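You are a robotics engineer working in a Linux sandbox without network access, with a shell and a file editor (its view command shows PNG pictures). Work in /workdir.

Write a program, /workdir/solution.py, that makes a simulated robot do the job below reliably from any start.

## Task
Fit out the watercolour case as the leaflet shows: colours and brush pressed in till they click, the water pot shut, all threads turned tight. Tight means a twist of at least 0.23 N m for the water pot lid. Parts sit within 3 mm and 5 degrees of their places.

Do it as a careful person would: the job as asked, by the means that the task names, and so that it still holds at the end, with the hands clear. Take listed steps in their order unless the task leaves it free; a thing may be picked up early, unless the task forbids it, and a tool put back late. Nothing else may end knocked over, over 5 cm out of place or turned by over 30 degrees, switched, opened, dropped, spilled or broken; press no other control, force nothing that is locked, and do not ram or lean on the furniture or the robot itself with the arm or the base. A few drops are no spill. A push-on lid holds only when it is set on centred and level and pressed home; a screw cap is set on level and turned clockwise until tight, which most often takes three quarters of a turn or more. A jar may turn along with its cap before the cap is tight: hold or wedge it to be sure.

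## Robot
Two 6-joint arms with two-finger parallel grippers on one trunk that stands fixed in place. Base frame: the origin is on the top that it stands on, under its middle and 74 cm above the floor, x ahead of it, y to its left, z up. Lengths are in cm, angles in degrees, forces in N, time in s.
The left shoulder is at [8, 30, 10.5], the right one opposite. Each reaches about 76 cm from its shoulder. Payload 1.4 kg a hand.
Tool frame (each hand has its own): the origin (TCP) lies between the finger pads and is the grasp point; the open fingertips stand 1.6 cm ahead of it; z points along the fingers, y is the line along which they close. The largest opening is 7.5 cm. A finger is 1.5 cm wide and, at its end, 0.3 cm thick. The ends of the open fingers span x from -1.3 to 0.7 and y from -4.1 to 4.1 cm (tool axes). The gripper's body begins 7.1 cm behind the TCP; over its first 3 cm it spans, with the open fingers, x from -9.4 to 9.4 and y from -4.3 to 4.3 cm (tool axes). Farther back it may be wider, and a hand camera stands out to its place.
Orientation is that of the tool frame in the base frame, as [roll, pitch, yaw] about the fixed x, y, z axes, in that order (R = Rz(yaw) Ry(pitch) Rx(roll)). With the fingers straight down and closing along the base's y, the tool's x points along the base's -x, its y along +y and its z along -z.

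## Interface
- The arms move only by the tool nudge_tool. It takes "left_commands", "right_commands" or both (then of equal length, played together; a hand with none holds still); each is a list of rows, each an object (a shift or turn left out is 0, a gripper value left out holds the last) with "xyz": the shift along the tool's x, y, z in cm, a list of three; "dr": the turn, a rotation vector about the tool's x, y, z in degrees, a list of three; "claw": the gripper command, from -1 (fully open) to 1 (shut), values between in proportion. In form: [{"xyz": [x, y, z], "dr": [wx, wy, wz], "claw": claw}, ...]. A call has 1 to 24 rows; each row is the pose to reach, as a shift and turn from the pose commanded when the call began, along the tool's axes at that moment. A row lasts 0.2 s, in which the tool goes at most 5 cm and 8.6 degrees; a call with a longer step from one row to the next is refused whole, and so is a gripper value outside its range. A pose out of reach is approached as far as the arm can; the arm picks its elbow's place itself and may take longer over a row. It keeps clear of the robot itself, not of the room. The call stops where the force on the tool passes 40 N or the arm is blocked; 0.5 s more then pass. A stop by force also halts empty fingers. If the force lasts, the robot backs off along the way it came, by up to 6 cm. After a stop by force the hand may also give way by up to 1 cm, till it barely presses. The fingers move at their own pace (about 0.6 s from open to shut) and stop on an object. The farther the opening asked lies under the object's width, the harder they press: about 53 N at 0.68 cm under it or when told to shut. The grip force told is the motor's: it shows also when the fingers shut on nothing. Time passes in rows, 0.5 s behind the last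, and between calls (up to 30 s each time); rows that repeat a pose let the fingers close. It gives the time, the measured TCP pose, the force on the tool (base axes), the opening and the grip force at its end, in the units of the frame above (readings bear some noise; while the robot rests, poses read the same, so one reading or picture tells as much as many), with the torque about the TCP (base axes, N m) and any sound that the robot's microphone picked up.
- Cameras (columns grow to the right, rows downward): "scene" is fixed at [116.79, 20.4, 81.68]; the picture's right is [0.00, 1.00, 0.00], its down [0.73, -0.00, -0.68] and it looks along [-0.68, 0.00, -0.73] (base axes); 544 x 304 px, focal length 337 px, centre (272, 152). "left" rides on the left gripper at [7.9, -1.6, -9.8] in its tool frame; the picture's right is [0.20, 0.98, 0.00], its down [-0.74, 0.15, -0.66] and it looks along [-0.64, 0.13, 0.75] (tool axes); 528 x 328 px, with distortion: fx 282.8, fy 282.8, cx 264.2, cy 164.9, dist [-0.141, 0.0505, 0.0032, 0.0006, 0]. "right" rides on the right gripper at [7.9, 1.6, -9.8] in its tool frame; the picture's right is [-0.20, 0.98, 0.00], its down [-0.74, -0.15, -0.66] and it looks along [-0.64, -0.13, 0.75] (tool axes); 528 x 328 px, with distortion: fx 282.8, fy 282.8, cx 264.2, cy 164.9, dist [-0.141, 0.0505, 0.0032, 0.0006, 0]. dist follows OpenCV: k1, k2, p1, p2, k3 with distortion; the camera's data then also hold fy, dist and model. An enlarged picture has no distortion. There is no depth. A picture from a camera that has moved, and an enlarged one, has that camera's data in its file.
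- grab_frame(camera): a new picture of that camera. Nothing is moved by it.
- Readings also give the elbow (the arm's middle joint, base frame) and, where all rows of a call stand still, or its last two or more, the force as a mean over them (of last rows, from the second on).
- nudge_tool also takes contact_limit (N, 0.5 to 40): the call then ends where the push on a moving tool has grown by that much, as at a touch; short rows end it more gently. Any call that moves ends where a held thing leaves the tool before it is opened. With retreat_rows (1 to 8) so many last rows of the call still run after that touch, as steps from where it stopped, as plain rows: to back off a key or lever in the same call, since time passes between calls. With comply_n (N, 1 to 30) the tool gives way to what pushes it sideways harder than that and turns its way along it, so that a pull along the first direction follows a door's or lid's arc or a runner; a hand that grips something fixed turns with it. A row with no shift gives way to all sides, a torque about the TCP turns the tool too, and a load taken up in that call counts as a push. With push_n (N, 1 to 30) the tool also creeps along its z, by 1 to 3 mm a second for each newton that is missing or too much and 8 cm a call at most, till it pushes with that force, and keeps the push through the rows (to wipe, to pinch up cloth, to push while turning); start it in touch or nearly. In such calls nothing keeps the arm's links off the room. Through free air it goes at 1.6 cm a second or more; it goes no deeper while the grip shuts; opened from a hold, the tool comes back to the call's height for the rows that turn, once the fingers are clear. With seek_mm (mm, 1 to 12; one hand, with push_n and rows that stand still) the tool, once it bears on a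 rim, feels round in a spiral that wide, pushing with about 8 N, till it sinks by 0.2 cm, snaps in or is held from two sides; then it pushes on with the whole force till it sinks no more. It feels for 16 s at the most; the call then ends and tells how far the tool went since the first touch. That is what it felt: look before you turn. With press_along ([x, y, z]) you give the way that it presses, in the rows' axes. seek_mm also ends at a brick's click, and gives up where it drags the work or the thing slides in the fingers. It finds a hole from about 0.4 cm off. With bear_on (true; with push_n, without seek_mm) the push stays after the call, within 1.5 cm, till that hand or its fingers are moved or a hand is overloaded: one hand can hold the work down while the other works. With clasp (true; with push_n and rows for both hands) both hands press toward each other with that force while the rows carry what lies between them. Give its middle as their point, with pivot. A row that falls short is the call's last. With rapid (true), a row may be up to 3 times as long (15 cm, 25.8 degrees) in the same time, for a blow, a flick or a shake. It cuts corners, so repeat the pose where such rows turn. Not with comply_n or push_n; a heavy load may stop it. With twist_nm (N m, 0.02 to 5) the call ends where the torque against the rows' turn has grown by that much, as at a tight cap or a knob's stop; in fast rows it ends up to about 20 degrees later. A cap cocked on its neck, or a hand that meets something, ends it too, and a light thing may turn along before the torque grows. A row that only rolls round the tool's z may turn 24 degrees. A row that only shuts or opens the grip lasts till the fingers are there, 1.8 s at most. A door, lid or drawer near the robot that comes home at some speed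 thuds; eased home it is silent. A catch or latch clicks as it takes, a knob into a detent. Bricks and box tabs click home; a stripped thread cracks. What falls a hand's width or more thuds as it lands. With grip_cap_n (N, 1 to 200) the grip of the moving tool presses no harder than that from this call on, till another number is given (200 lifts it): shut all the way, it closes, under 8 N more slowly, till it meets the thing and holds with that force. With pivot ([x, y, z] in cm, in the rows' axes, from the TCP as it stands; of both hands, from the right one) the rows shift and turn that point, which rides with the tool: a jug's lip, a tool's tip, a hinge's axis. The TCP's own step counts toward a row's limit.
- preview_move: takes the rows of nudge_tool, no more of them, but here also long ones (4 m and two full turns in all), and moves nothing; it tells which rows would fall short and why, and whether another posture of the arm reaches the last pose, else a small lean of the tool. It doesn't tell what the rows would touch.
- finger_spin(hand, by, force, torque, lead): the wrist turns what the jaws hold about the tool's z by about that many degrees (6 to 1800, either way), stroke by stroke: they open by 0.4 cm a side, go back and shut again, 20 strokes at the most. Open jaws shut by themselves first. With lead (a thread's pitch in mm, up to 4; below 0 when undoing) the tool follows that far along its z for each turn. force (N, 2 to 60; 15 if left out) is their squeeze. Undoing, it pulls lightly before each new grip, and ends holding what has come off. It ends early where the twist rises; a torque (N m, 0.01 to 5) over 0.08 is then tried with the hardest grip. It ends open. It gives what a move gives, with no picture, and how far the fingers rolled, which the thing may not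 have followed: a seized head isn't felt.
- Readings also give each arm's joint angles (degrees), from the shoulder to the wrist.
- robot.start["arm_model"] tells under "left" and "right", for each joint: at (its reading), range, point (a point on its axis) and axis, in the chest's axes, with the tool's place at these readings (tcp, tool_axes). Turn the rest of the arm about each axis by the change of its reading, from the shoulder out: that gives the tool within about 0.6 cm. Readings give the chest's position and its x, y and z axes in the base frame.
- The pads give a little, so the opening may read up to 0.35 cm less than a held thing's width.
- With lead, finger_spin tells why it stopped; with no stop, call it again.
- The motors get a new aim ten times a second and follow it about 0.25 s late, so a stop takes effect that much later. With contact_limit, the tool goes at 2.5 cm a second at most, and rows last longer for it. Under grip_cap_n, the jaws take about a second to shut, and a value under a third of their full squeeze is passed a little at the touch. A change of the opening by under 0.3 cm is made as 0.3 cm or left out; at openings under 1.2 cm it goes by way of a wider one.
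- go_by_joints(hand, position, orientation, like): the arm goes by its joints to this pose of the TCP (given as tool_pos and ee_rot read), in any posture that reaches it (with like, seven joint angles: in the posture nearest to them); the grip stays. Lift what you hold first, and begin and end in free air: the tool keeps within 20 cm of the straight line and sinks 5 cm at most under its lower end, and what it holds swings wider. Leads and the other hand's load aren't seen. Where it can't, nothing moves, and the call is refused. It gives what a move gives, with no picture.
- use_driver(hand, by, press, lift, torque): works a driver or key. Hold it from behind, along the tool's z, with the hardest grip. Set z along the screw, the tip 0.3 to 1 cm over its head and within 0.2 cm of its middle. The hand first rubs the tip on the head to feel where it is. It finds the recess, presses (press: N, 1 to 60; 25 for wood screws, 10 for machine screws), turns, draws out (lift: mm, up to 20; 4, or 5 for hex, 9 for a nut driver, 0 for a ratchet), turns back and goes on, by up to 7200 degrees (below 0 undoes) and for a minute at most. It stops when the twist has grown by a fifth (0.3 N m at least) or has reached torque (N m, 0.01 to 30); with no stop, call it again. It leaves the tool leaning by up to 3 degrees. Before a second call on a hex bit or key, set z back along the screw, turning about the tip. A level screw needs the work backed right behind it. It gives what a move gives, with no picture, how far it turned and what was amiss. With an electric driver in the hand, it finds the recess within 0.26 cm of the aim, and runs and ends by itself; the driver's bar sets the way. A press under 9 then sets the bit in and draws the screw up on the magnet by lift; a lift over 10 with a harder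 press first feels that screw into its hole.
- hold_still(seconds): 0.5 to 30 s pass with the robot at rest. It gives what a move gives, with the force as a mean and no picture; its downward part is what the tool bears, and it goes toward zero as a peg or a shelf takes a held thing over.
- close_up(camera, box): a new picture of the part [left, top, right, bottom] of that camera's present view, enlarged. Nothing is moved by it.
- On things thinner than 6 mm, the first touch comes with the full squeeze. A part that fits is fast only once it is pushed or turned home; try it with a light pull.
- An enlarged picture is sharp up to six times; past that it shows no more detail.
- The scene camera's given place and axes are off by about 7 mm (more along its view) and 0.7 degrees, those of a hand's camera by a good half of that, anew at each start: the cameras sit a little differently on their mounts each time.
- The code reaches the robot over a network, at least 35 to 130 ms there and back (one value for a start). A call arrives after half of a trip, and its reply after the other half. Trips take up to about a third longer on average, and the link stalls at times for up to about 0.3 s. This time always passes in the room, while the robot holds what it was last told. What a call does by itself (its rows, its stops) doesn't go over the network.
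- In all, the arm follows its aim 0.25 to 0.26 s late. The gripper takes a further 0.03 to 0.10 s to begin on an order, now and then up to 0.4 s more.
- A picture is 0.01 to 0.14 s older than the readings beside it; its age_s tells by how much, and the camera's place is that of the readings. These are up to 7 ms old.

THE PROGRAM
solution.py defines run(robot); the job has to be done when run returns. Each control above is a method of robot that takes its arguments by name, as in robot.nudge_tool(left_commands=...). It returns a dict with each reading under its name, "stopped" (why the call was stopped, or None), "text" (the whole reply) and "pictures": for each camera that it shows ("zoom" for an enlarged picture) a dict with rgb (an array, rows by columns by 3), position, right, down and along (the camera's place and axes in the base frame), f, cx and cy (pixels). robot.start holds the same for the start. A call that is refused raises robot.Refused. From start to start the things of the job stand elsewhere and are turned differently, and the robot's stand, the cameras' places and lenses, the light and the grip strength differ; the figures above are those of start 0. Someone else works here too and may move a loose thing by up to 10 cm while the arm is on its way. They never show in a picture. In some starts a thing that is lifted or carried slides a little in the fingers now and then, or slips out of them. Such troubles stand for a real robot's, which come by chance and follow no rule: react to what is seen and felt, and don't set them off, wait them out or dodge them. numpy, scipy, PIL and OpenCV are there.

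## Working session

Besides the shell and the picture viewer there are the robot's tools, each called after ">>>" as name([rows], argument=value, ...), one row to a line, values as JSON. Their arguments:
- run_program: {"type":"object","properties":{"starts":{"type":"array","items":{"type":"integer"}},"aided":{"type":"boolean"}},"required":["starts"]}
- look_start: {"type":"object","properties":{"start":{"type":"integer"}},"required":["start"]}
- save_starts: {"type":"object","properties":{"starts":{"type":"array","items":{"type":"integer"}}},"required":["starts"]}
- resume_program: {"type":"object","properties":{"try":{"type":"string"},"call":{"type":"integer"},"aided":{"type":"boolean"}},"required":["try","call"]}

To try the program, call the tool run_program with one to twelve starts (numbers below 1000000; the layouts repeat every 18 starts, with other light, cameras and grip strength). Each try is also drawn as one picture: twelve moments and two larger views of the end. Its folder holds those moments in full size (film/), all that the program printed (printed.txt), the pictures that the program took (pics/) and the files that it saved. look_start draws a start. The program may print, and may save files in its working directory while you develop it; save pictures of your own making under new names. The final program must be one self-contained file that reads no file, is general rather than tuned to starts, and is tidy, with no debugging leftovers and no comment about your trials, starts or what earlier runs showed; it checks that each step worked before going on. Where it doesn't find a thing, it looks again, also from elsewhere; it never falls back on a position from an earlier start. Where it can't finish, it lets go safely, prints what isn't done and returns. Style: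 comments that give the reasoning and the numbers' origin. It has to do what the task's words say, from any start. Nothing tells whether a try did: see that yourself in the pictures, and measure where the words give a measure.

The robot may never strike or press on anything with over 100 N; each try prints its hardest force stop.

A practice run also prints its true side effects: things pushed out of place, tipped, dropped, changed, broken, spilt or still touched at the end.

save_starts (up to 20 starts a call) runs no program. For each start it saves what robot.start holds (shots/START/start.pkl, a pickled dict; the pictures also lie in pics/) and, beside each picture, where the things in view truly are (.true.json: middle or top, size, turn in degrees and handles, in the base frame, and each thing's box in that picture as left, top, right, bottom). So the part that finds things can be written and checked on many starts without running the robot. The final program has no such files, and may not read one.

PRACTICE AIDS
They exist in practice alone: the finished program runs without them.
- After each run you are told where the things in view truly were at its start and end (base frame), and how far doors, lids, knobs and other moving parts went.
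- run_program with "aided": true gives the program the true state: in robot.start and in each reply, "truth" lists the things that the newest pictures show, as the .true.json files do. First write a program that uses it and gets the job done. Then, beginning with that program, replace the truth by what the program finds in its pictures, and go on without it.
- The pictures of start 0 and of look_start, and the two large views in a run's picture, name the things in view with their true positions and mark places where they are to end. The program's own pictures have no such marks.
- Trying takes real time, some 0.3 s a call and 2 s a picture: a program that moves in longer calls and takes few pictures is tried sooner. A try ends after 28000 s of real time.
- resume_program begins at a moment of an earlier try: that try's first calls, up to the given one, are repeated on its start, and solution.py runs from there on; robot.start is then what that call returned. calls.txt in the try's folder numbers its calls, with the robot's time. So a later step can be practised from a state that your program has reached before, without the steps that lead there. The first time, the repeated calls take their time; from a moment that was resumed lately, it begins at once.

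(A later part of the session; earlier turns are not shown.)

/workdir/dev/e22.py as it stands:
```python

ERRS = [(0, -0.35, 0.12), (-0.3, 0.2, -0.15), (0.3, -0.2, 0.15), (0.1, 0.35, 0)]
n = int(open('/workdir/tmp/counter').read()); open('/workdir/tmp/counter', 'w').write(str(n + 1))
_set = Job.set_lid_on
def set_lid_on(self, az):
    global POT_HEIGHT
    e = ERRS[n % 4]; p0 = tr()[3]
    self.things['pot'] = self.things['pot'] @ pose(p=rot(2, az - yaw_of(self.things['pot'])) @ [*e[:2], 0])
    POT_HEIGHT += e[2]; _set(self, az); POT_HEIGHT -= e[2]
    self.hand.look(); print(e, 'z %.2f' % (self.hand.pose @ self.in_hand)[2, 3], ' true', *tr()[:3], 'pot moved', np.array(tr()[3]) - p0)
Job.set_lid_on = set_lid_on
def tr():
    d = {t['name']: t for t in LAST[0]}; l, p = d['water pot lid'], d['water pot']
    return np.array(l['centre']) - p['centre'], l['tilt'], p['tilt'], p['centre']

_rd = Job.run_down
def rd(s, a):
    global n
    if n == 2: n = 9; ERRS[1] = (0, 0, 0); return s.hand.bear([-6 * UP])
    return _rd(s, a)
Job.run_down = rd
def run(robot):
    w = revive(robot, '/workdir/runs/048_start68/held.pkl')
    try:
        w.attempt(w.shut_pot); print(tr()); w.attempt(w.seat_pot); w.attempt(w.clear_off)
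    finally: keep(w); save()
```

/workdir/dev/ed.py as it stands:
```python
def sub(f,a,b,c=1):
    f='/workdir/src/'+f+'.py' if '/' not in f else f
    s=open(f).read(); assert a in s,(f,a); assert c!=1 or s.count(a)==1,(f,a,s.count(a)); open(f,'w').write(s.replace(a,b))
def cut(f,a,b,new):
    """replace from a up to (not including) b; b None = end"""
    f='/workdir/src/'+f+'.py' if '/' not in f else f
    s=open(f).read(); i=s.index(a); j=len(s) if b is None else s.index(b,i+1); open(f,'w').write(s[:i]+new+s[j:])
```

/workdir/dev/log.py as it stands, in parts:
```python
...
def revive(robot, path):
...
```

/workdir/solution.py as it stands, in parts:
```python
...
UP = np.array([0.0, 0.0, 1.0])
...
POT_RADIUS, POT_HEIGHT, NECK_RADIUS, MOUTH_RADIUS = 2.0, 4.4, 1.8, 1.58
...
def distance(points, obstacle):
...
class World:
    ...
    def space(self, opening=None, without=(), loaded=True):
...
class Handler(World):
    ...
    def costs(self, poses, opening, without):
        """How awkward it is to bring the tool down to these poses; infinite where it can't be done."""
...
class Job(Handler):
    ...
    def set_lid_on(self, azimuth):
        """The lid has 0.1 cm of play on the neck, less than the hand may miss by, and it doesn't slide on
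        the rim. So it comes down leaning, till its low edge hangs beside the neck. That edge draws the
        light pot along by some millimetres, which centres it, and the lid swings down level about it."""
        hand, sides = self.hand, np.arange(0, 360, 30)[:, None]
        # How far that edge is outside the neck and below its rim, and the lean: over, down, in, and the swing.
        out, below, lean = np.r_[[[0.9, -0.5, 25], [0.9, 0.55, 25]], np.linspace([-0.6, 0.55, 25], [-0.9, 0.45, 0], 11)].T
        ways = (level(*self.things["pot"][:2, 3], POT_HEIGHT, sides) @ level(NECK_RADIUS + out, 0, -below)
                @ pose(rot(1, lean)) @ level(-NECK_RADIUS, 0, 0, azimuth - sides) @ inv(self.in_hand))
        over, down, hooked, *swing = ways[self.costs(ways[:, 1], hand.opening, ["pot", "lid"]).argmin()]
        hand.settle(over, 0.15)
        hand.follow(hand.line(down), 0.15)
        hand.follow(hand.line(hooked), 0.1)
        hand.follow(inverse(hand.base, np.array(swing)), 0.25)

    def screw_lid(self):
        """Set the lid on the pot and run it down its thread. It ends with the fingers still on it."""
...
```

>>> resume_program(try="048_start68", call=453, aided=true)

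```text
start 68: the program ran to its end; ended at 803 s after 116 calls; force stops 0; side effects: none; picture: runs/057_start68/film.png
truly, at the start (base frame, cm): watercolour case middle [48.3, -39.6, 1.5], turned -48.0 degrees; water pot middle [69.9, -42.1, 2.2], turned -45.0 degrees; watercolour block middle [31.2, -30.9, 0.8], turned -80.0 degrees; watercolour block middle [30.2, -12.7, 0.8], turned -6.0 degrees; watercolour block middle [34.7, -20.0, 0.8], turned -26.0 degrees; watercolour block middle [51.4, -60.3, 0.8], turned -49.0 degrees; watercolour block middle [44.4, -18.4, 0.8], turned -45.0 degrees; watercolour block middle [66.0, -68.0, 0.8], turned -73.0 degrees; watercolour block middle [22.1, -29.2, 0.8], turned -45.0 degrees; watercolour block middle [35.9, -27.4, 0.8], turned -63.0 degrees; watercolour block middle [47.3, -58.2, 0.8], turned -48.0 degrees; watercolour block middle [18.8, -25.4, 0.8], turned -49.0 degrees; water pot lid middle [61.8, -53.0, 0.7], turned 128.0 degrees; travel brush middle [54.0, -25.1, 1.8], turned -38.0 degrees; etching press drive gear middle [51.1, 29.8, 7.0], turned to 0.0 degrees (shut 0.0, open 360.0); etching press roller middle [66.2, 45.0, 16.3], turned to 0.0 degrees (shut 0.0, open 360.0)
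truly, at the end (base frame, cm): watercolour case middle [48.2, -39.8, 1.5], turned -48.0 degrees; water pot middle [57.0, -45.5, 3.8], turned 48.0 degrees; watercolour block middle [44.2, -28.7, 1.9], turned -48.0 degrees; watercolour block middle [46.8, -31.6, 1.9], turned -48.0 degrees; watercolour block middle [49.4, -34.5, 1.9], turned -48.0 degrees; watercolour block middle [52.1, -37.4, 1.9], turned -48.0 degrees; watercolour block middle [54.7, -40.3, 1.9], turned -48.0 degrees; watercolour block middle [40.4, -32.2, 1.9], turned -48.0 degrees; watercolour block middle [43.0, -35.1, 1.9], turned -48.0 degrees; watercolour block middle [45.6, -38.0, 1.9], turned -48.0 degrees; watercolour block middle [48.2, -40.9, 1.9], turned -49.0 degrees; watercolour block middle [50.8, -43.8, 1.9], turned -48.0 degrees; water pot lid middle [57.0, -45.5, 5.9], turned 142.0 degrees; travel brush middle [44.0, -43.4, 2.7], turned -48.0 degrees; etching press drive gear middle [51.1, 29.8, 7.0], turned to 0.0 degrees (shut 0.0, open 360.0); brush rest middle [53.5, -24.7, 0.9], turned -38.0 degrees
truly, parts that move: etching press drive gear turns from 0 (shut) to 360 (open) degrees: 0 at the start, 0 to 0 on the way, 0 at the end; etching press roller turns from 0 (shut) to 360 (open) degrees: 0 at the start, 0 to 0 on the way, 0 at the end

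== 0 601 shut_pot(0.3, -0.2, 0.15) z 4.31  true [0.1 0.1 2.9] 0 0 pot moved [ 0.3 -0.8  0. ]
shut_pot: the lid's thread has not taken
(0, 0, 0) z 4.07  true [0.  0.  2.7] 0 0 pot moved [ 0.1 -0.8  0. ]
 . 60 tighten   . slid 65 shut pot [-0.34  0.    0.07  0.    0.    0.  ]
 0.03 0.21 0.27 0.36 0.45(array([-0.9, -0.6,  1.8]), 30, 30, [22.9, -16.6, 16.9])

== 77 746 seat_pot . 77 set_down shut pot . 84 pick r31 t30 . 96 look_at_case  0.92,-0.17,0.19,-0.24
== 111 796 clear_off
```

```bash
cd /workdir && cat > tmp/e.py <<'EOF'
import sys; sys.path.insert(0,'dev')
from ed import *
sub('i_job', 'np.linspace([-0.6, 0.55, 25], [-0.9, 0.45, 0], 11)', 'np.linspace([-0.4, 0.55, 25], [-1.8, 0.45, 0], 11)')
sub('i_job', '''        over, down, hooked, *swing = ways[self.costs(ways[:, 1], hand.opening, ["pot", "lid"]).argmin()]
''', '''        ends = (ways[:, -1] @ self.in_hand)[:, :3, 3] * [1, 1, 0] + 0.5 * UP
        room = np.min([distance(ends, o) for o in self.space(without=["pot"]).obstacles], axis=0)
        cost = self.costs(ways[:, 1], hand.opening, ["pot"]) + self.costs(ways[:, -1], hand.opening, ["pot"])
        over, down, hooked, *swing = ways[np.argmin(cost + 5 * np.maximum(POT_RADIUS + 1.5 - room, 0))]
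''')
sub('i_job', 'light pot along by some millimetres, which centres it, and the lid swings down level about it', 'light pot along by 1.8 cm, which centres it, while the lid swings down level')
s=open('dev/e22.py').read()
s=s[:s.index('_rd = Job')]+'''
Job.run_down = lambda s, a: None
def run(robot):
    w = revive(robot, '/workdir/runs/048_start68/held.pkl')
    w.screw_lid()
'''
open('dev/e22.py','w').write(s)
EOF
./py tmp/e.py; echo 0 > tmp/counter; ./mk dev/log.py dev/e22.py; grep ERRS solution.py | head -1
```

```text
ERRS = [(0, -0.35, 0.12), (-0.3, 0.2, -0.15), (0.3, -0.2, 0.15), (0.1, 0.35, 0)]
```

>>> resume_program(try="048_start68", call=453, aided=true)

```text
start 68: the program ran to its end; ended at 618 s after 13 calls; force stops 0; side effects: pancase lid is still touched; picture: runs/058_start68/film.png
truly, at the start (base frame, cm): watercolour case middle [48.3, -39.6, 1.5], turned -48.0 degrees; water pot middle [69.9, -42.1, 2.2], turned -45.0 degrees; watercolour block middle [31.2, -30.9, 0.8], turned -80.0 degrees; watercolour block middle [30.2, -12.7, 0.8], turned -6.0 degrees; watercolour block middle [34.7, -20.0, 0.8], turned -26.0 degrees; watercolour block middle [51.4, -60.3, 0.8], turned -49.0 degrees; watercolour block middle [44.4, -18.4, 0.8], turned -45.0 degrees; watercolour block middle [66.0, -68.0, 0.8], turned -73.0 degrees; watercolour block middle [22.1, -29.2, 0.8], turned -45.0 degrees; watercolour block middle [35.9, -27.4, 0.8], turned -63.0 degrees; watercolour block middle [47.3, -58.2, 0.8], turned -48.0 degrees; watercolour block middle [18.8, -25.4, 0.8], turned -49.0 degrees; water pot lid middle [61.8, -53.0, 0.7], turned 128.0 degrees; travel brush middle [54.0, -25.1, 1.8], turned -38.0 degrees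; etching press drive gear middle [51.1, 29.8, 7.0], turned to 0.0 degrees (shut 0.0, open 360.0); etching press roller middle [66.2, 45.0, 16.3], turned to 0.0 degrees (shut 0.0, open 360.0)
truly, at the end (base frame, cm): watercolour case middle [48.2, -39.8, 1.5], turned -48.0 degrees; water pot middle [32.3, -48.0, 2.2], turned 16.0 degrees; watercolour block middle [44.2, -28.7, 1.9], turned -48.0 degrees; watercolour block middle [46.8, -31.6, 1.9], turned -48.0 degrees; watercolour block middle [49.4, -34.5, 1.9], turned -48.0 degrees; watercolour block middle [52.1, -37.4, 1.9], turned -48.0 degrees; watercolour block middle [54.7, -40.3, 1.9], turned -48.0 degrees; watercolour block middle [40.4, -32.2, 1.9], turned -48.0 degrees; watercolour block middle [43.0, -35.1, 1.9], turned -48.0 degrees; watercolour block middle [45.6, -38.0, 1.9], turned -48.0 degrees; watercolour block middle [48.2, -40.9, 1.9], turned -49.0 degrees; watercolour block middle [50.8, -43.8, 1.9], turned -48.0 degrees; water pot lid middle [32.8, -48.1, 5.1], turned -72.0 degrees; travel brush middle [44.0, -43.4, 2.7], turned -48.0 degrees; brush rest middle [53.5, -24.7, 0.9], turned -38.0 degrees; etching press drive gear middle [51.1, 29.8, 7.0], turned to 0.0 degrees (shut 0.0, open 360.0)
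truly, parts that move: etching press drive gear turns from 0 (shut) to 360 (open) degrees: 0 at the start, 0 to 0 on the way, 0 at the end; etching press roller turns from 0 (shut) to 360 (open) degrees: 0 at the start, 0 to 0 on the way, 0 at the end
(0, -0.35, 0.12) z 4.30  true [ 0.5 -0.1  2.9] 0 0 pot moved [ 0.  -1.9  0. ]
```

```bash
cd /workdir && echo 2 > tmp/counter
```

```text
(no output)
```

>>> resume_program(try="048_start68", call=453, aided=true)

```text
start 68: the program ran to its end; ended at 619 s after 14 calls; force stops 0; side effects: pancase lid is still touched; picture: runs/059_start68/film.png
truly, at the start (base frame, cm): watercolour case middle [48.3, -39.6, 1.5], turned -48.0 degrees; water pot middle [69.9, -42.1, 2.2], turned -45.0 degrees; watercolour block middle [31.2, -30.9, 0.8], turned -80.0 degrees; watercolour block middle [30.2, -12.7, 0.8], turned -6.0 degrees; watercolour block middle [34.7, -20.0, 0.8], turned -26.0 degrees; watercolour block middle [51.4, -60.3, 0.8], turned -49.0 degrees; watercolour block middle [44.4, -18.4, 0.8], turned -45.0 degrees; watercolour block middle [66.0, -68.0, 0.8], turned -73.0 degrees; watercolour block middle [22.1, -29.2, 0.8], turned -45.0 degrees; watercolour block middle [35.9, -27.4, 0.8], turned -63.0 degrees; watercolour block middle [47.3, -58.2, 0.8], turned -48.0 degrees; watercolour block middle [18.8, -25.4, 0.8], turned -49.0 degrees; water pot lid middle [61.8, -53.0, 0.7], turned 128.0 degrees; travel brush middle [54.0, -25.1, 1.8], turned -38.0 degrees; etching press drive gear middle [51.1, 29.8, 7.0], turned to 0.0 degrees (shut 0.0, open 360.0); etching press roller middle [66.2, 45.0, 16.3], turned to 0.0 degrees (shut 0.0, open 360.0)
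truly, at the end (base frame, cm): watercolour case middle [48.2, -39.8, 1.5], turned -48.0 degrees; water pot middle [32.3, -47.6, 2.2], turned 15.0 degrees; watercolour block middle [44.2, -28.7, 1.9], turned -48.0 degrees; watercolour block middle [46.8, -31.6, 1.9], turned -48.0 degrees; watercolour block middle [49.4, -34.5, 1.9], turned -48.0 degrees; watercolour block middle [52.1, -37.4, 1.9], turned -48.0 degrees; watercolour block middle [54.7, -40.3, 1.9], turned -48.0 degrees; watercolour block middle [40.4, -32.2, 1.9], turned -48.0 degrees; watercolour block middle [43.0, -35.1, 1.9], turned -48.0 degrees; watercolour block middle [45.6, -38.0, 1.9], turned -48.0 degrees; watercolour block middle [48.2, -40.9, 1.9], turned -49.0 degrees; watercolour block middle [50.8, -43.8, 1.9], turned -48.0 degrees; water pot lid middle [32.7, -47.8, 5.1], turned -72.0 degrees; travel brush middle [44.0, -43.4, 2.7], turned -48.0 degrees; brush rest middle [53.5, -24.7, 0.9], turned -38.0 degrees; etching press drive gear middle [51.1, 29.8, 7.0], turned to 0.0 degrees (shut 0.0, open 360.0)
truly, parts that move: etching press drive gear turns from 0 (shut) to 360 (open) degrees: 0 at the start, 0 to 0 on the way, 0 at the end; etching press roller turns from 0 (shut) to 360 (open) degrees: 0 at the start, 0 to 0 on the way, 0 at the end
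(0.3, -0.2, 0.15) z 4.31  true [ 0.4 -0.2  2.9] 0 0 pot moved [ 0.  -1.5  0. ]
```

```bash
cd /workdir && wc -l src/*.py && cat mk && cat src/i_job.py
```

```text
   164 src/a_geometry.py
    68 src/b_things.py
   122 src/c1_view.py
   333 src/c2_find.py
    56 src/c3_held.py
   142 src/e_plan.py
   271 src/f_hand.py
   326 src/g_world.py
   338 src/h_job.py
   409 src/i_job.py
  2229 total
#!/bin/sh
cd /workdir; cat src/*.py "$@" > solution.py; python3 -m pyflakes solution.py 2>/dev/null; python3 -m py_compile solution.py


# ======================================================================================
# The job
# ======================================================================================

CLOCKWISE = np.arange(0, -360, -10)  # azimuths of the tool as it turns the lid
LID_GRASP = grasp(0.0, 0.0, 0.3)
# The second hand holds the pot low and a little from below, with its fingertips 1.2 cm past the
# axis. That keeps it over 1 cm from the first, however that is turned.
POT_GRASP = tool(1.2 * UP, 0, 102) @ pose(p=(0, 0, -0.4))
STAND_OFF = pose(p=(0, 0, -10))  # where the second hand waits, from its hold on the pot
TIGHT = 0.36  # N m: the 0.23 that is asked, and three times the scatter of the reading


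class Job(Handler):
    def __init__(self, robot):
        super().__init__(robot)
        self.tight = False

    # ---------------------------------------------------------------- into the case

    def clicked(self):
        return any("snap" in sound or "click" in sound for sound in self.robot.heard)

    def press(self, forces):
        """Press down ever harder, till the click."""
        for force in forces:
            if self.clicked() or self.hand.bear([-force * UP] * 2):
                break
        self.hand.relax()

    def lay_in(self, name, seats, depth):
        """Fetch a part and lower it into one of its seats (poses in the case's frame), which begin
        that much higher. It ends with the part there, still held."""
        hand, (G, widths) = self.hand, grasps_of(name)
        # A hand that leans little sees and presses best.
        possible = self.costs((self.things["case"] @ seats[:2, None] @ G).reshape(-1, 4, 4), widths.min() + self.RELEASE, [name]) < np.inf
        if not possible.any():
            raise Trouble(f"the place of the {name} is out of reach")
        steepest = max(np.resize(tilt_of(G), len(possible))[possible].min() + 11, 31)
        seat = seats[self.fetch(name, lambda: self.things["case"] @ seats, steepest)]

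        def target(rise):
            return shifted(self.things["case"] @ seat @ inv(self.in_hand), rise * UP)

        for _ in range(4):
            aimed = target(0)
            if not self.hover(aimed):
                raise Trouble(f"the hand can't bring the {name} to its place")
            self.look()
            self.see_load(self.view)
            if not self.see_case(self.view):
                self.look_at_case()
                aimed = target(0)
                self.hover(aimed)
            if norm(target(0)[:3, 3] - aimed[:3, 3]) < 1:
                break
        if self.costs(target(0)[None], hand.opening + self.RELEASE, [name])[0] == np.inf:
            raise Trouble(f"the hand has no room at the place of the {name}")
        hand.settle(target(depth + 1.6), 0.2)
        for _ in range(3):
            hand.settle(target(depth + 0.4), 0.07)
            view = hand.look()
            self.see_load(view)
            self.see_case(view)
            if norm((target(0) - hand.pose)[:2, 3]) < 0.1:
                break
        self.robot.heard.clear()
        hand.follow(hand.line(target(0)), 0.2)
        # A light push to each side in turn lets it slide off the lead-in; a firmer one, off the rim.
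        # Nothing guides the brush lengthwise, so that is only pushed across.
        for push, count in ((1.5, 4), (3.0, 8)):
            if not self.clicked():
                angles = [90, 270] if name == "brush" else [0, 180, 90, 270, 45, 225, 135, 315][:count]
                sides = push * heading(yaw_of(self.things["case"]) + np.repeat(angles, 2))
                hand.bear(np.r_[sides, [[0, 0, 0]]] - 3 * UP)
            off = (hand.pose - target(0))[:3, 3]  # the well's walls keep it within 0.25 cm
            if self.clicked() or off[2] < 0.5 * depth and norm(off[:2]) < 0.35:
                return seat
        raise Trouble(f"the {name} doesn't go into its place")

    def press_on_top(self, name, point):
        """Press a part that lies in its place with the shut fingertips."""
        hand = self.hand
        T = touches(point, *grid(np.arange(0, 360, 15), np.arange(0, 41, 5), [0]))
        cost = self.costs(T, 0, [name])
        hand.grip = 1
        if cost.min() == np.inf or not self.hover(T[cost.argmin()]):
            raise Trouble(f"the fingertips don't reach the {name}")
        hand.settle(shifted(T[cost.argmin()], 0.6 * UP), 0.15)
        hand.follow(hand.line(shifted(T[cost.argmin()], -0.2 * UP)), 0.15)
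        self.press((5, 14, 19, 24, 30))
        self.rise()

    def press_brush(self, seat):
        """It clicks only within 0.25 cm of its place, and a camera that looks along it can't tell
        that for sure. So if it doesn't, ease it up, shift it between the clips and press again."""
        for along in (0, 0.3, -0.3, 0.6, -0.6):
            if along:
                T = seat @ level(along, 0) @ inv(self.in_hand)
                self.hand.settle(shifted(T, 0.4 * UP), 0.1)
                self.hand.follow(self.hand.line(T), 0.2)
            self.press((8, 13, 19))
            if self.clicked():
                return

    def click_in(self, name):
        """Press a colour into its well, or the brush into its clips."""
        if name == "brush":
            seat = self.lay_in(name, level(*BRUSH_SEAT)[None], CLIP_TOP - BRUSH_SEAT[2])
            self.press_brush(self.things["case"] @ seat)
        else:
            seat = self.lay_in(name, level(*WELLS[name], np.array([0, 180])), BOARD[2] - WELLS[name][2])
            self.press((8, 13, 18, 23))
        self.let_go()
        self.things[name] = self.things["case"] @ seat
        if not self.clicked():
            self.press_on_top(name, carry(self.things[name], UP * HEIGHTS[name]))
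        if not self.clicked():
            raise Trouble(f"the {name} doesn't click")
        self.seated.add(name)

    def seat_pot(self):
        name = "shut pot"
        if self.held:  # it hangs askew after the twisting; the table squares it
            self.set_down(self.free_spots(name))
        seat = self.lay_in(name, level(*RING, np.arange(0, 360, 30)), RING_TOP - RING[2])
        self.hand.bear([-5 * UP] * 2)
        self.hand.relax()
        self.let_go()
        # Nothing clicks here, so look. A pot that stood on the ring would be 1.1 cm higher or 0.5 cm off.
        self.look()
        self.see_case(self.view)
        self.things[name] = self.things["case"] @ seat
        fit = fit_round(self.view, self.things[name], name, (0.6, 0.6, 0.6, 0, 0, 0), 14)
        off = carry(inv(self.things[name]), fit.T[:3, 3])
        DEBUG(self, ('seat', fit.share, *off))
        if fit.share < 0.5 or norm(off[:2]) > 0.45 or off[2] > 0.6:
            if fit.share >= 0.5:
                self.things[name] = fit.T
            raise Trouble("the pot doesn't stand in its ring")
        self.seated.add(name)

    # ---------------------------------------------------------------- the lid

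    def ready_other_hand(self):
        """Calibrate the other arm too. Both arms see the case, which ties their maps together."""
        self.tuck()
        with self.other_hand() as hand:
            hand.frame = np.eye(4)
            try:
                case = self.calibrate()[2]
            finally:
                self.tuck()
        self.look_at_case()
        frame = upright(self.things["case"]) @ inv(case)
        span = norm(carry(frame, WAIST[hand.side]) - WAIST[self.hand.side])
        if abs(span - norm(WAIST["left"] - WAIST["right"])) > 1.5 or abs(yaw_of(frame)) > 14:
            raise Trouble("the arms disagree on where the case is")
        hand.frame = frame

    def turns_at(self, pot, without):
        """The longest run of azimuths through which the hand can turn the lid of a pot at this pose."""
        possible = self.costs(pot @ level(0, 0, LID_SHUT, CLOCKWISE) @ LID_GRASP, 2 * LID_RADIUS + self.OPEN, without) < np.inf
        lengths = np.cumprod([np.roll(possible, -k) for k in range(len(possible))], axis=0).sum(0)
        return CLOCKWISE[lengths.argmax()] + CLOCKWISE[:lengths.max()]

    def fetch_upright(self, name, goals):
        """Take a round thing with the fingers straight down; its azimuth then counts as the tool's."""
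        self.fetch(name, goals, 1)
        self.in_hand = self.in_hand @ level(0, 0, 0, yaw_of(inv(self.in_hand) @ pose(FINGERS_DOWN)))

    def regrip_lid(self, lids):
        """Open the fingers, turn back through these poses of the lid, and grip it at the first."""
        hand = self.hand
        hand.set_opening(2 * LID_RADIUS + self.OPEN)
        hand.follow(inverse(hand.base, lids[::-1] @ LID_GRASP))
        hand.settle(lids[0] @ LID_GRASP, 0.12)
        hand.set_opening(0)
        if abs(hand.opening - self.width) > 0.3:
            raise Trouble("the grip missed the lid")

    def set_lid_on(self, azimuth):
        """The lid has 0.1 cm of play on the neck, less than the hand may miss by, and it doesn't slide on
        the rim. So it comes down leaning, till its low edge hangs beside the neck. That edge draws the
        light pot along by 1.8 cm, which centres it, while the lid swings down level."""
        hand, sides = self.hand, np.arange(0, 360, 30)[:, None]
        # How far that edge is outside the neck and below its rim, and the lean: over, down, in, and the swing.
        out, below, lean = np.r_[[[0.9, -0.5, 25], [0.9, 0.55, 25]], np.linspace([-0.4, 0.55, 25], [-1.8, 0.45, 0], 11)].T
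        ways = (level(*self.things["pot"][:2, 3], POT_HEIGHT, sides) @ level(NECK_RADIUS + out, 0, -below)
                @ pose(rot(1, lean)) @ level(-NECK_RADIUS, 0, 0, azimuth - sides) @ inv(self.in_hand))
        ends = (ways[:, -1] @ self.in_hand)[:, :3, 3] * [1, 1, 0] + 0.5 * UP
        room = np.min([distance(ends, o) for o in self.space(without=["pot"]).obstacles], axis=0)
        cost = self.costs(ways[:, 1], hand.opening, ["pot"]) + self.costs(ways[:, -1], hand.opening, ["pot"])
        over, down, hooked, *swing = ways[np.argmin(cost + 5 * np.maximum(POT_RADIUS + 1.5 - room, 0))]
        hand.settle(over, 0.15)
        hand.follow(hand.line(down), 0.15)
        hand.follow(hand.line(hooked), 0.1)
        hand.follow(inverse(hand.base, np.array(swing)), 0.25)

    def screw_lid(self):
        """Set the lid on the pot and run it down its thread. It ends with the fingers still on it."""
        hand = self.hand
        if "pot" not in self.things:
            self.search("pot")

        def turns(pot):
            return self.turns_at(level(*pot[:2, 3]), ["pot", "lid"])

        if len(turns(self.things["pot"])) < 14:
            spots = self.free_spots("pot").reshape(-1, 12, 4, 4)
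            room = np.array([len(turns(spot[0])) for spot in spots])
            spots = spots[room >= min(room.max(), 16)].reshape(-1, 4, 4)
            self.fetch("pot", lambda: spots)
            self.set_down(spots)

        def lid_at(height, azimuth):
            return level(*self.things["pot"][:2, 3], height, azimuth)

        self.fetch_upright("lid", lambda: lid_at(LID_SET, CLOCKWISE[::3]))
        for _ in range(3):
            azimuths = turns(self.things["pot"])[1:-1]
            if len(azimuths) < 7:
                raise Trouble("no room to turn the lid")
            self.travel(inverse(hand.base, lid_at(11.5, azimuths[0]) @ inv(self.in_hand)))  # lower down, the lid hides the pot
            if self.refind("pot"):
                break
        else:
            raise Trouble("the pot doesn't stay in its place")
        self.see_load(self.view)
        hand.move(lid_at(LID_SET + 2.5, azimuths[0]) @ inv(self.in_hand))
        self.see_load(hand.look())
        self.set_lid_on(azimuths[0])
        self.round = ["shut pot"]
        try:
            self.run_down(azimuths)
        except Trouble:
            self.let_go()
            raise
        finally:
            self.lost_at["shut pot"] = self.things.pop("pot")[:3, 3]
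            self.things.pop("lid", None)
        self.held, self.in_hand = "shut pot", self.in_hand @ level(0, 0, -LID_SHUT)

    def run_down(self, azimuths):
        """The thread takes a turn and a half. Pressed down with 16 N, the pot stands still for that
        and then slips round on the table, at about 0.12 N m."""
        hand, turned = self.hand, 0
        while turned < 640:
            if turned:
                self.regrip_lid(level(*(hand.pose @ self.in_hand)[:2, 3], max(LID_SET - PITCH * turned / 360, LID_SHUT), azimuths))
                self.in_hand = inv(LID_GRASP)
            hand.bear([-6 * UP])
            way = level(*(hand.pose @ self.in_hand)[:3, 3], azimuths[1:]) @ inv(self.in_hand)
            if hand.follow(inverse(hand.base, way), press=16):
                raise Trouble("turning the lid was stopped: " + hand.reply["stopped"])
            hand.relax()
            turned += azimuths[0] - azimuths[-1]
            if (hand.pose @ self.in_hand)[2, 3] > LID_SET + 0.05:
                return  # it seems to ride on the rim, 0.3 cm higher, and would fall off if it were let go

    def lift_by_lid(self):
        """If the thread has taken, the pot comes along. One that stays behind shows clear of the lid
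        and of the picture's edge from 8 cm up and 1.5 cm back, or from 4 and 3."""
        self.rise(2)
        back, up = grid(np.arange(0, 3.1, 0.5), [8, 6, 4])
        Q = inverse(self.hand.base, upright(self.hand.pose @ self.in_hand) @ level(back, 0, up) @ inv(self.in_hand))
        awkward = (self.hand.room(Q) < 3) | (self.space().gap(Q) < 2)
        self.travel(Q[np.argmin(np.abs(back + 0.4 * up - 4.7) + 9 * awkward)])
        self.round = ["pot"]
        self.look()
        if "pot" in self.seen:
            self.held, self.round, self.in_hand = "lid", ["lid", "pot"], self.in_hand @ level(0, 0, LID_SHUT)
            raise Trouble("the lid's thread has not taken")
        self.round = ["shut pot"]

    def meeting(self):
        """A pose of the pot in the air where the other hand can hold it, and the azimuths through
        which this one can turn its lid. So high up, the wrist needs the pot to lean a little."""
        x, y, z, turn, lean = grid(np.arange(24, 47, 4), np.arange(-28, 29, 4), [9, 12, 15], [-20, 0, 20], [10, 20, 30])
        feet = np.c_[x, y, z]
        out, across = (bearing(feet - WAIST[hand.side]) for hand in (self.hand, self.other))
        pots = pose(rot(2, out) @ rot(1, -lean) @ rot(2, across + turn - out), feet)
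        with self.other_hand():
            cost = self.costs(pots @ POT_GRASP, 7.5, ["other arm"]) + self.costs(pots @ POT_GRASP @ STAND_OFF, 7.5, [])
        cost += self.costs(pots @ level(0, 0, LID_SHUT, out - across - turn) @ LID_GRASP, 2 * LID_RADIUS + self.OPEN, ["other arm"])
        cost += (lean / 20) ** 2 + 0.03 * norm(feet - self.hand.pose[:3, 3], axis=1)
        cost[self.over_table(feet) < 2] = np.inf
        for k in np.argsort(cost)[:40]:
            azimuths = self.turns_at(pots[k], ["other arm"])
            if cost[k] < np.inf and len(azimuths) >= 14:
                return pots[k], azimuths[len(azimuths) // 2 - 6:][:12]
        raise Trouble("no room for both hands at the pot")

    def tighten(self):
        """The table can't hold the pot against the twist that is asked, so the other hand does."""
        hand, (pot, azimuths) = self.hand, self.meeting()

        def twist_read():
            return hand.reply[hand.side + "_moment"] @ pot[:3, 2]

        with self.other_hand() as other:
            other.grip = -1
            self.travel(inverse(other.base, pot @ POT_GRASP @ STAND_OFF))
        try:
            self.travel(inverse(hand.base, pot @ level(0, 0, 0, azimuths[0]) @ inv(self.in_hand)))
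            self.see_load(hand.look())
            # A turn in free air shows how much of the twist that is read is the wrist's own friction.
            hand.move(pot @ level(0, 0, 0, azimuths[1]) @ inv(self.in_hand))
            friction = twist_read()
            pot[:3, 3] = (hand.pose @ self.in_hand)[:3, 3]
            other.settle(pot @ POT_GRASP @ pose(p=(0, 0, -4)), 0.3)
            other.settle(pot @ POT_GRASP, 0.25)
            other.set_opening(0)
            DEBUG(self, ('gripped', friction))
            if not -0.45 < other.opening - 2 * POT_RADIUS < 0.25:
                raise Trouble("the other hand missed the pot")
            for stroke in range(8):
                if stroke:
                    self.regrip_lid(hand.pose @ self.in_hand @ level(0, 0, LID_SHUT, azimuths[1:] - azimuths[-1]))
                    self.in_hand = inv(level(0, 0, LID_SHUT) @ LID_GRASP)
                start = hand.pose @ self.in_hand
                # The twist grows by about 0.07 N m in each of these steps.
                for angle in np.arange(5, azimuths[1] - azimuths[-1] + 1, 5):
                    if hand.follow(inverse(hand.base, start @ level(0, 0, 0, -angle) @ inv(self.in_hand))):
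                        raise Trouble("tightening was stopped: " + hand.reply["stopped"])
                    DEBUG(self, (angle, twist_read() - friction))
                    if twist_read() - friction >= TIGHT:
                        self.tight = True
                        break
                hand.relax()
                if self.tight:
                    return
            raise Trouble("the lid doesn't get tight")
        finally:
            if hand.grip < 1:  # a mishap between two strokes: the pot must not fall
                hand.set_opening(0)
            with self.other_hand():
                other.set_opening(7.5)
                if norm(other.pose[:3, 3] - pot[:3, 3]) < 8:
                    other.move(other.pose @ STAND_OFF)
                self.tuck()

    def shut_pot(self):
        name = "shut pot"
        if name in self.round and self.held != name:  # after a mishap: see whether the lid is still on
            self.round = ROUND
            with contextlib.suppress(Trouble):
                self.search(name, "pot")
            self.round = ["lid", "pot"] if "pot" in self.things else [name]
        if self.tight:
            return
        if self.held != name:
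            if name in self.round:
                self.fetch_upright(name, lambda: self.free_spots(name))
            else:
                self.screw_lid()
            self.lift_by_lid()
        self.tighten()

    # ---------------------------------------------------------------- the whole

    def recover(self):
        """Get the hand clear after a step has failed."""
        self.robot.hold_still(seconds=0.5)
        self.hand.aim = None
        self.still_held()
        if self.hand.pose[2, 3] < 8:
            self.rise()

    def attempt(self, step, *arguments):
        """Do a step, and again if it fails; tells whether it worked."""
        for failures in range(4):
            try:
                if failures == 2 and self.held:  # it may sit otherwise than it seems to; a fresh grip mends that
                    self.set_down(self.free_spots(self.held))
                step(*arguments)
                return True
            except Exception as trouble:  # a fit that breaks down must not leave a part in the hand either
                print(f"{step.__name__}: {trouble}")
                DEBUG(self, trouble)
                with contextlib.suppress(Trouble):
                    self.recover()
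        return False

    def clear_off(self):
        if self.held:
            self.set_down(self.free_spots(self.held))
        self.tuck()


def run(robot):
    job = Job(robot)
    if not job.attempt(job.survey):
        print("Not done: the case was not found, so nothing is fitted.")
        return
    # What fails at first gets a second turn, when the table is emptier.
    for name in 2 * ORDER + 2 * ["brush"]:
        if name not in job.seated:
            job.attempt(job.click_in, name)
    if job.attempt(job.ready_other_hand) and job.attempt(job.shut_pot):
        job.attempt(job.seat_pot)
    job.attempt(job.clear_off)
    undone = [name for name in ORDER + ["brush", "shut pot"] if name not in job.seated]
    print("Not in place: " + ", ".join(undone) if undone else "All parts are in place.")


def DEBUG(*a): pass
```

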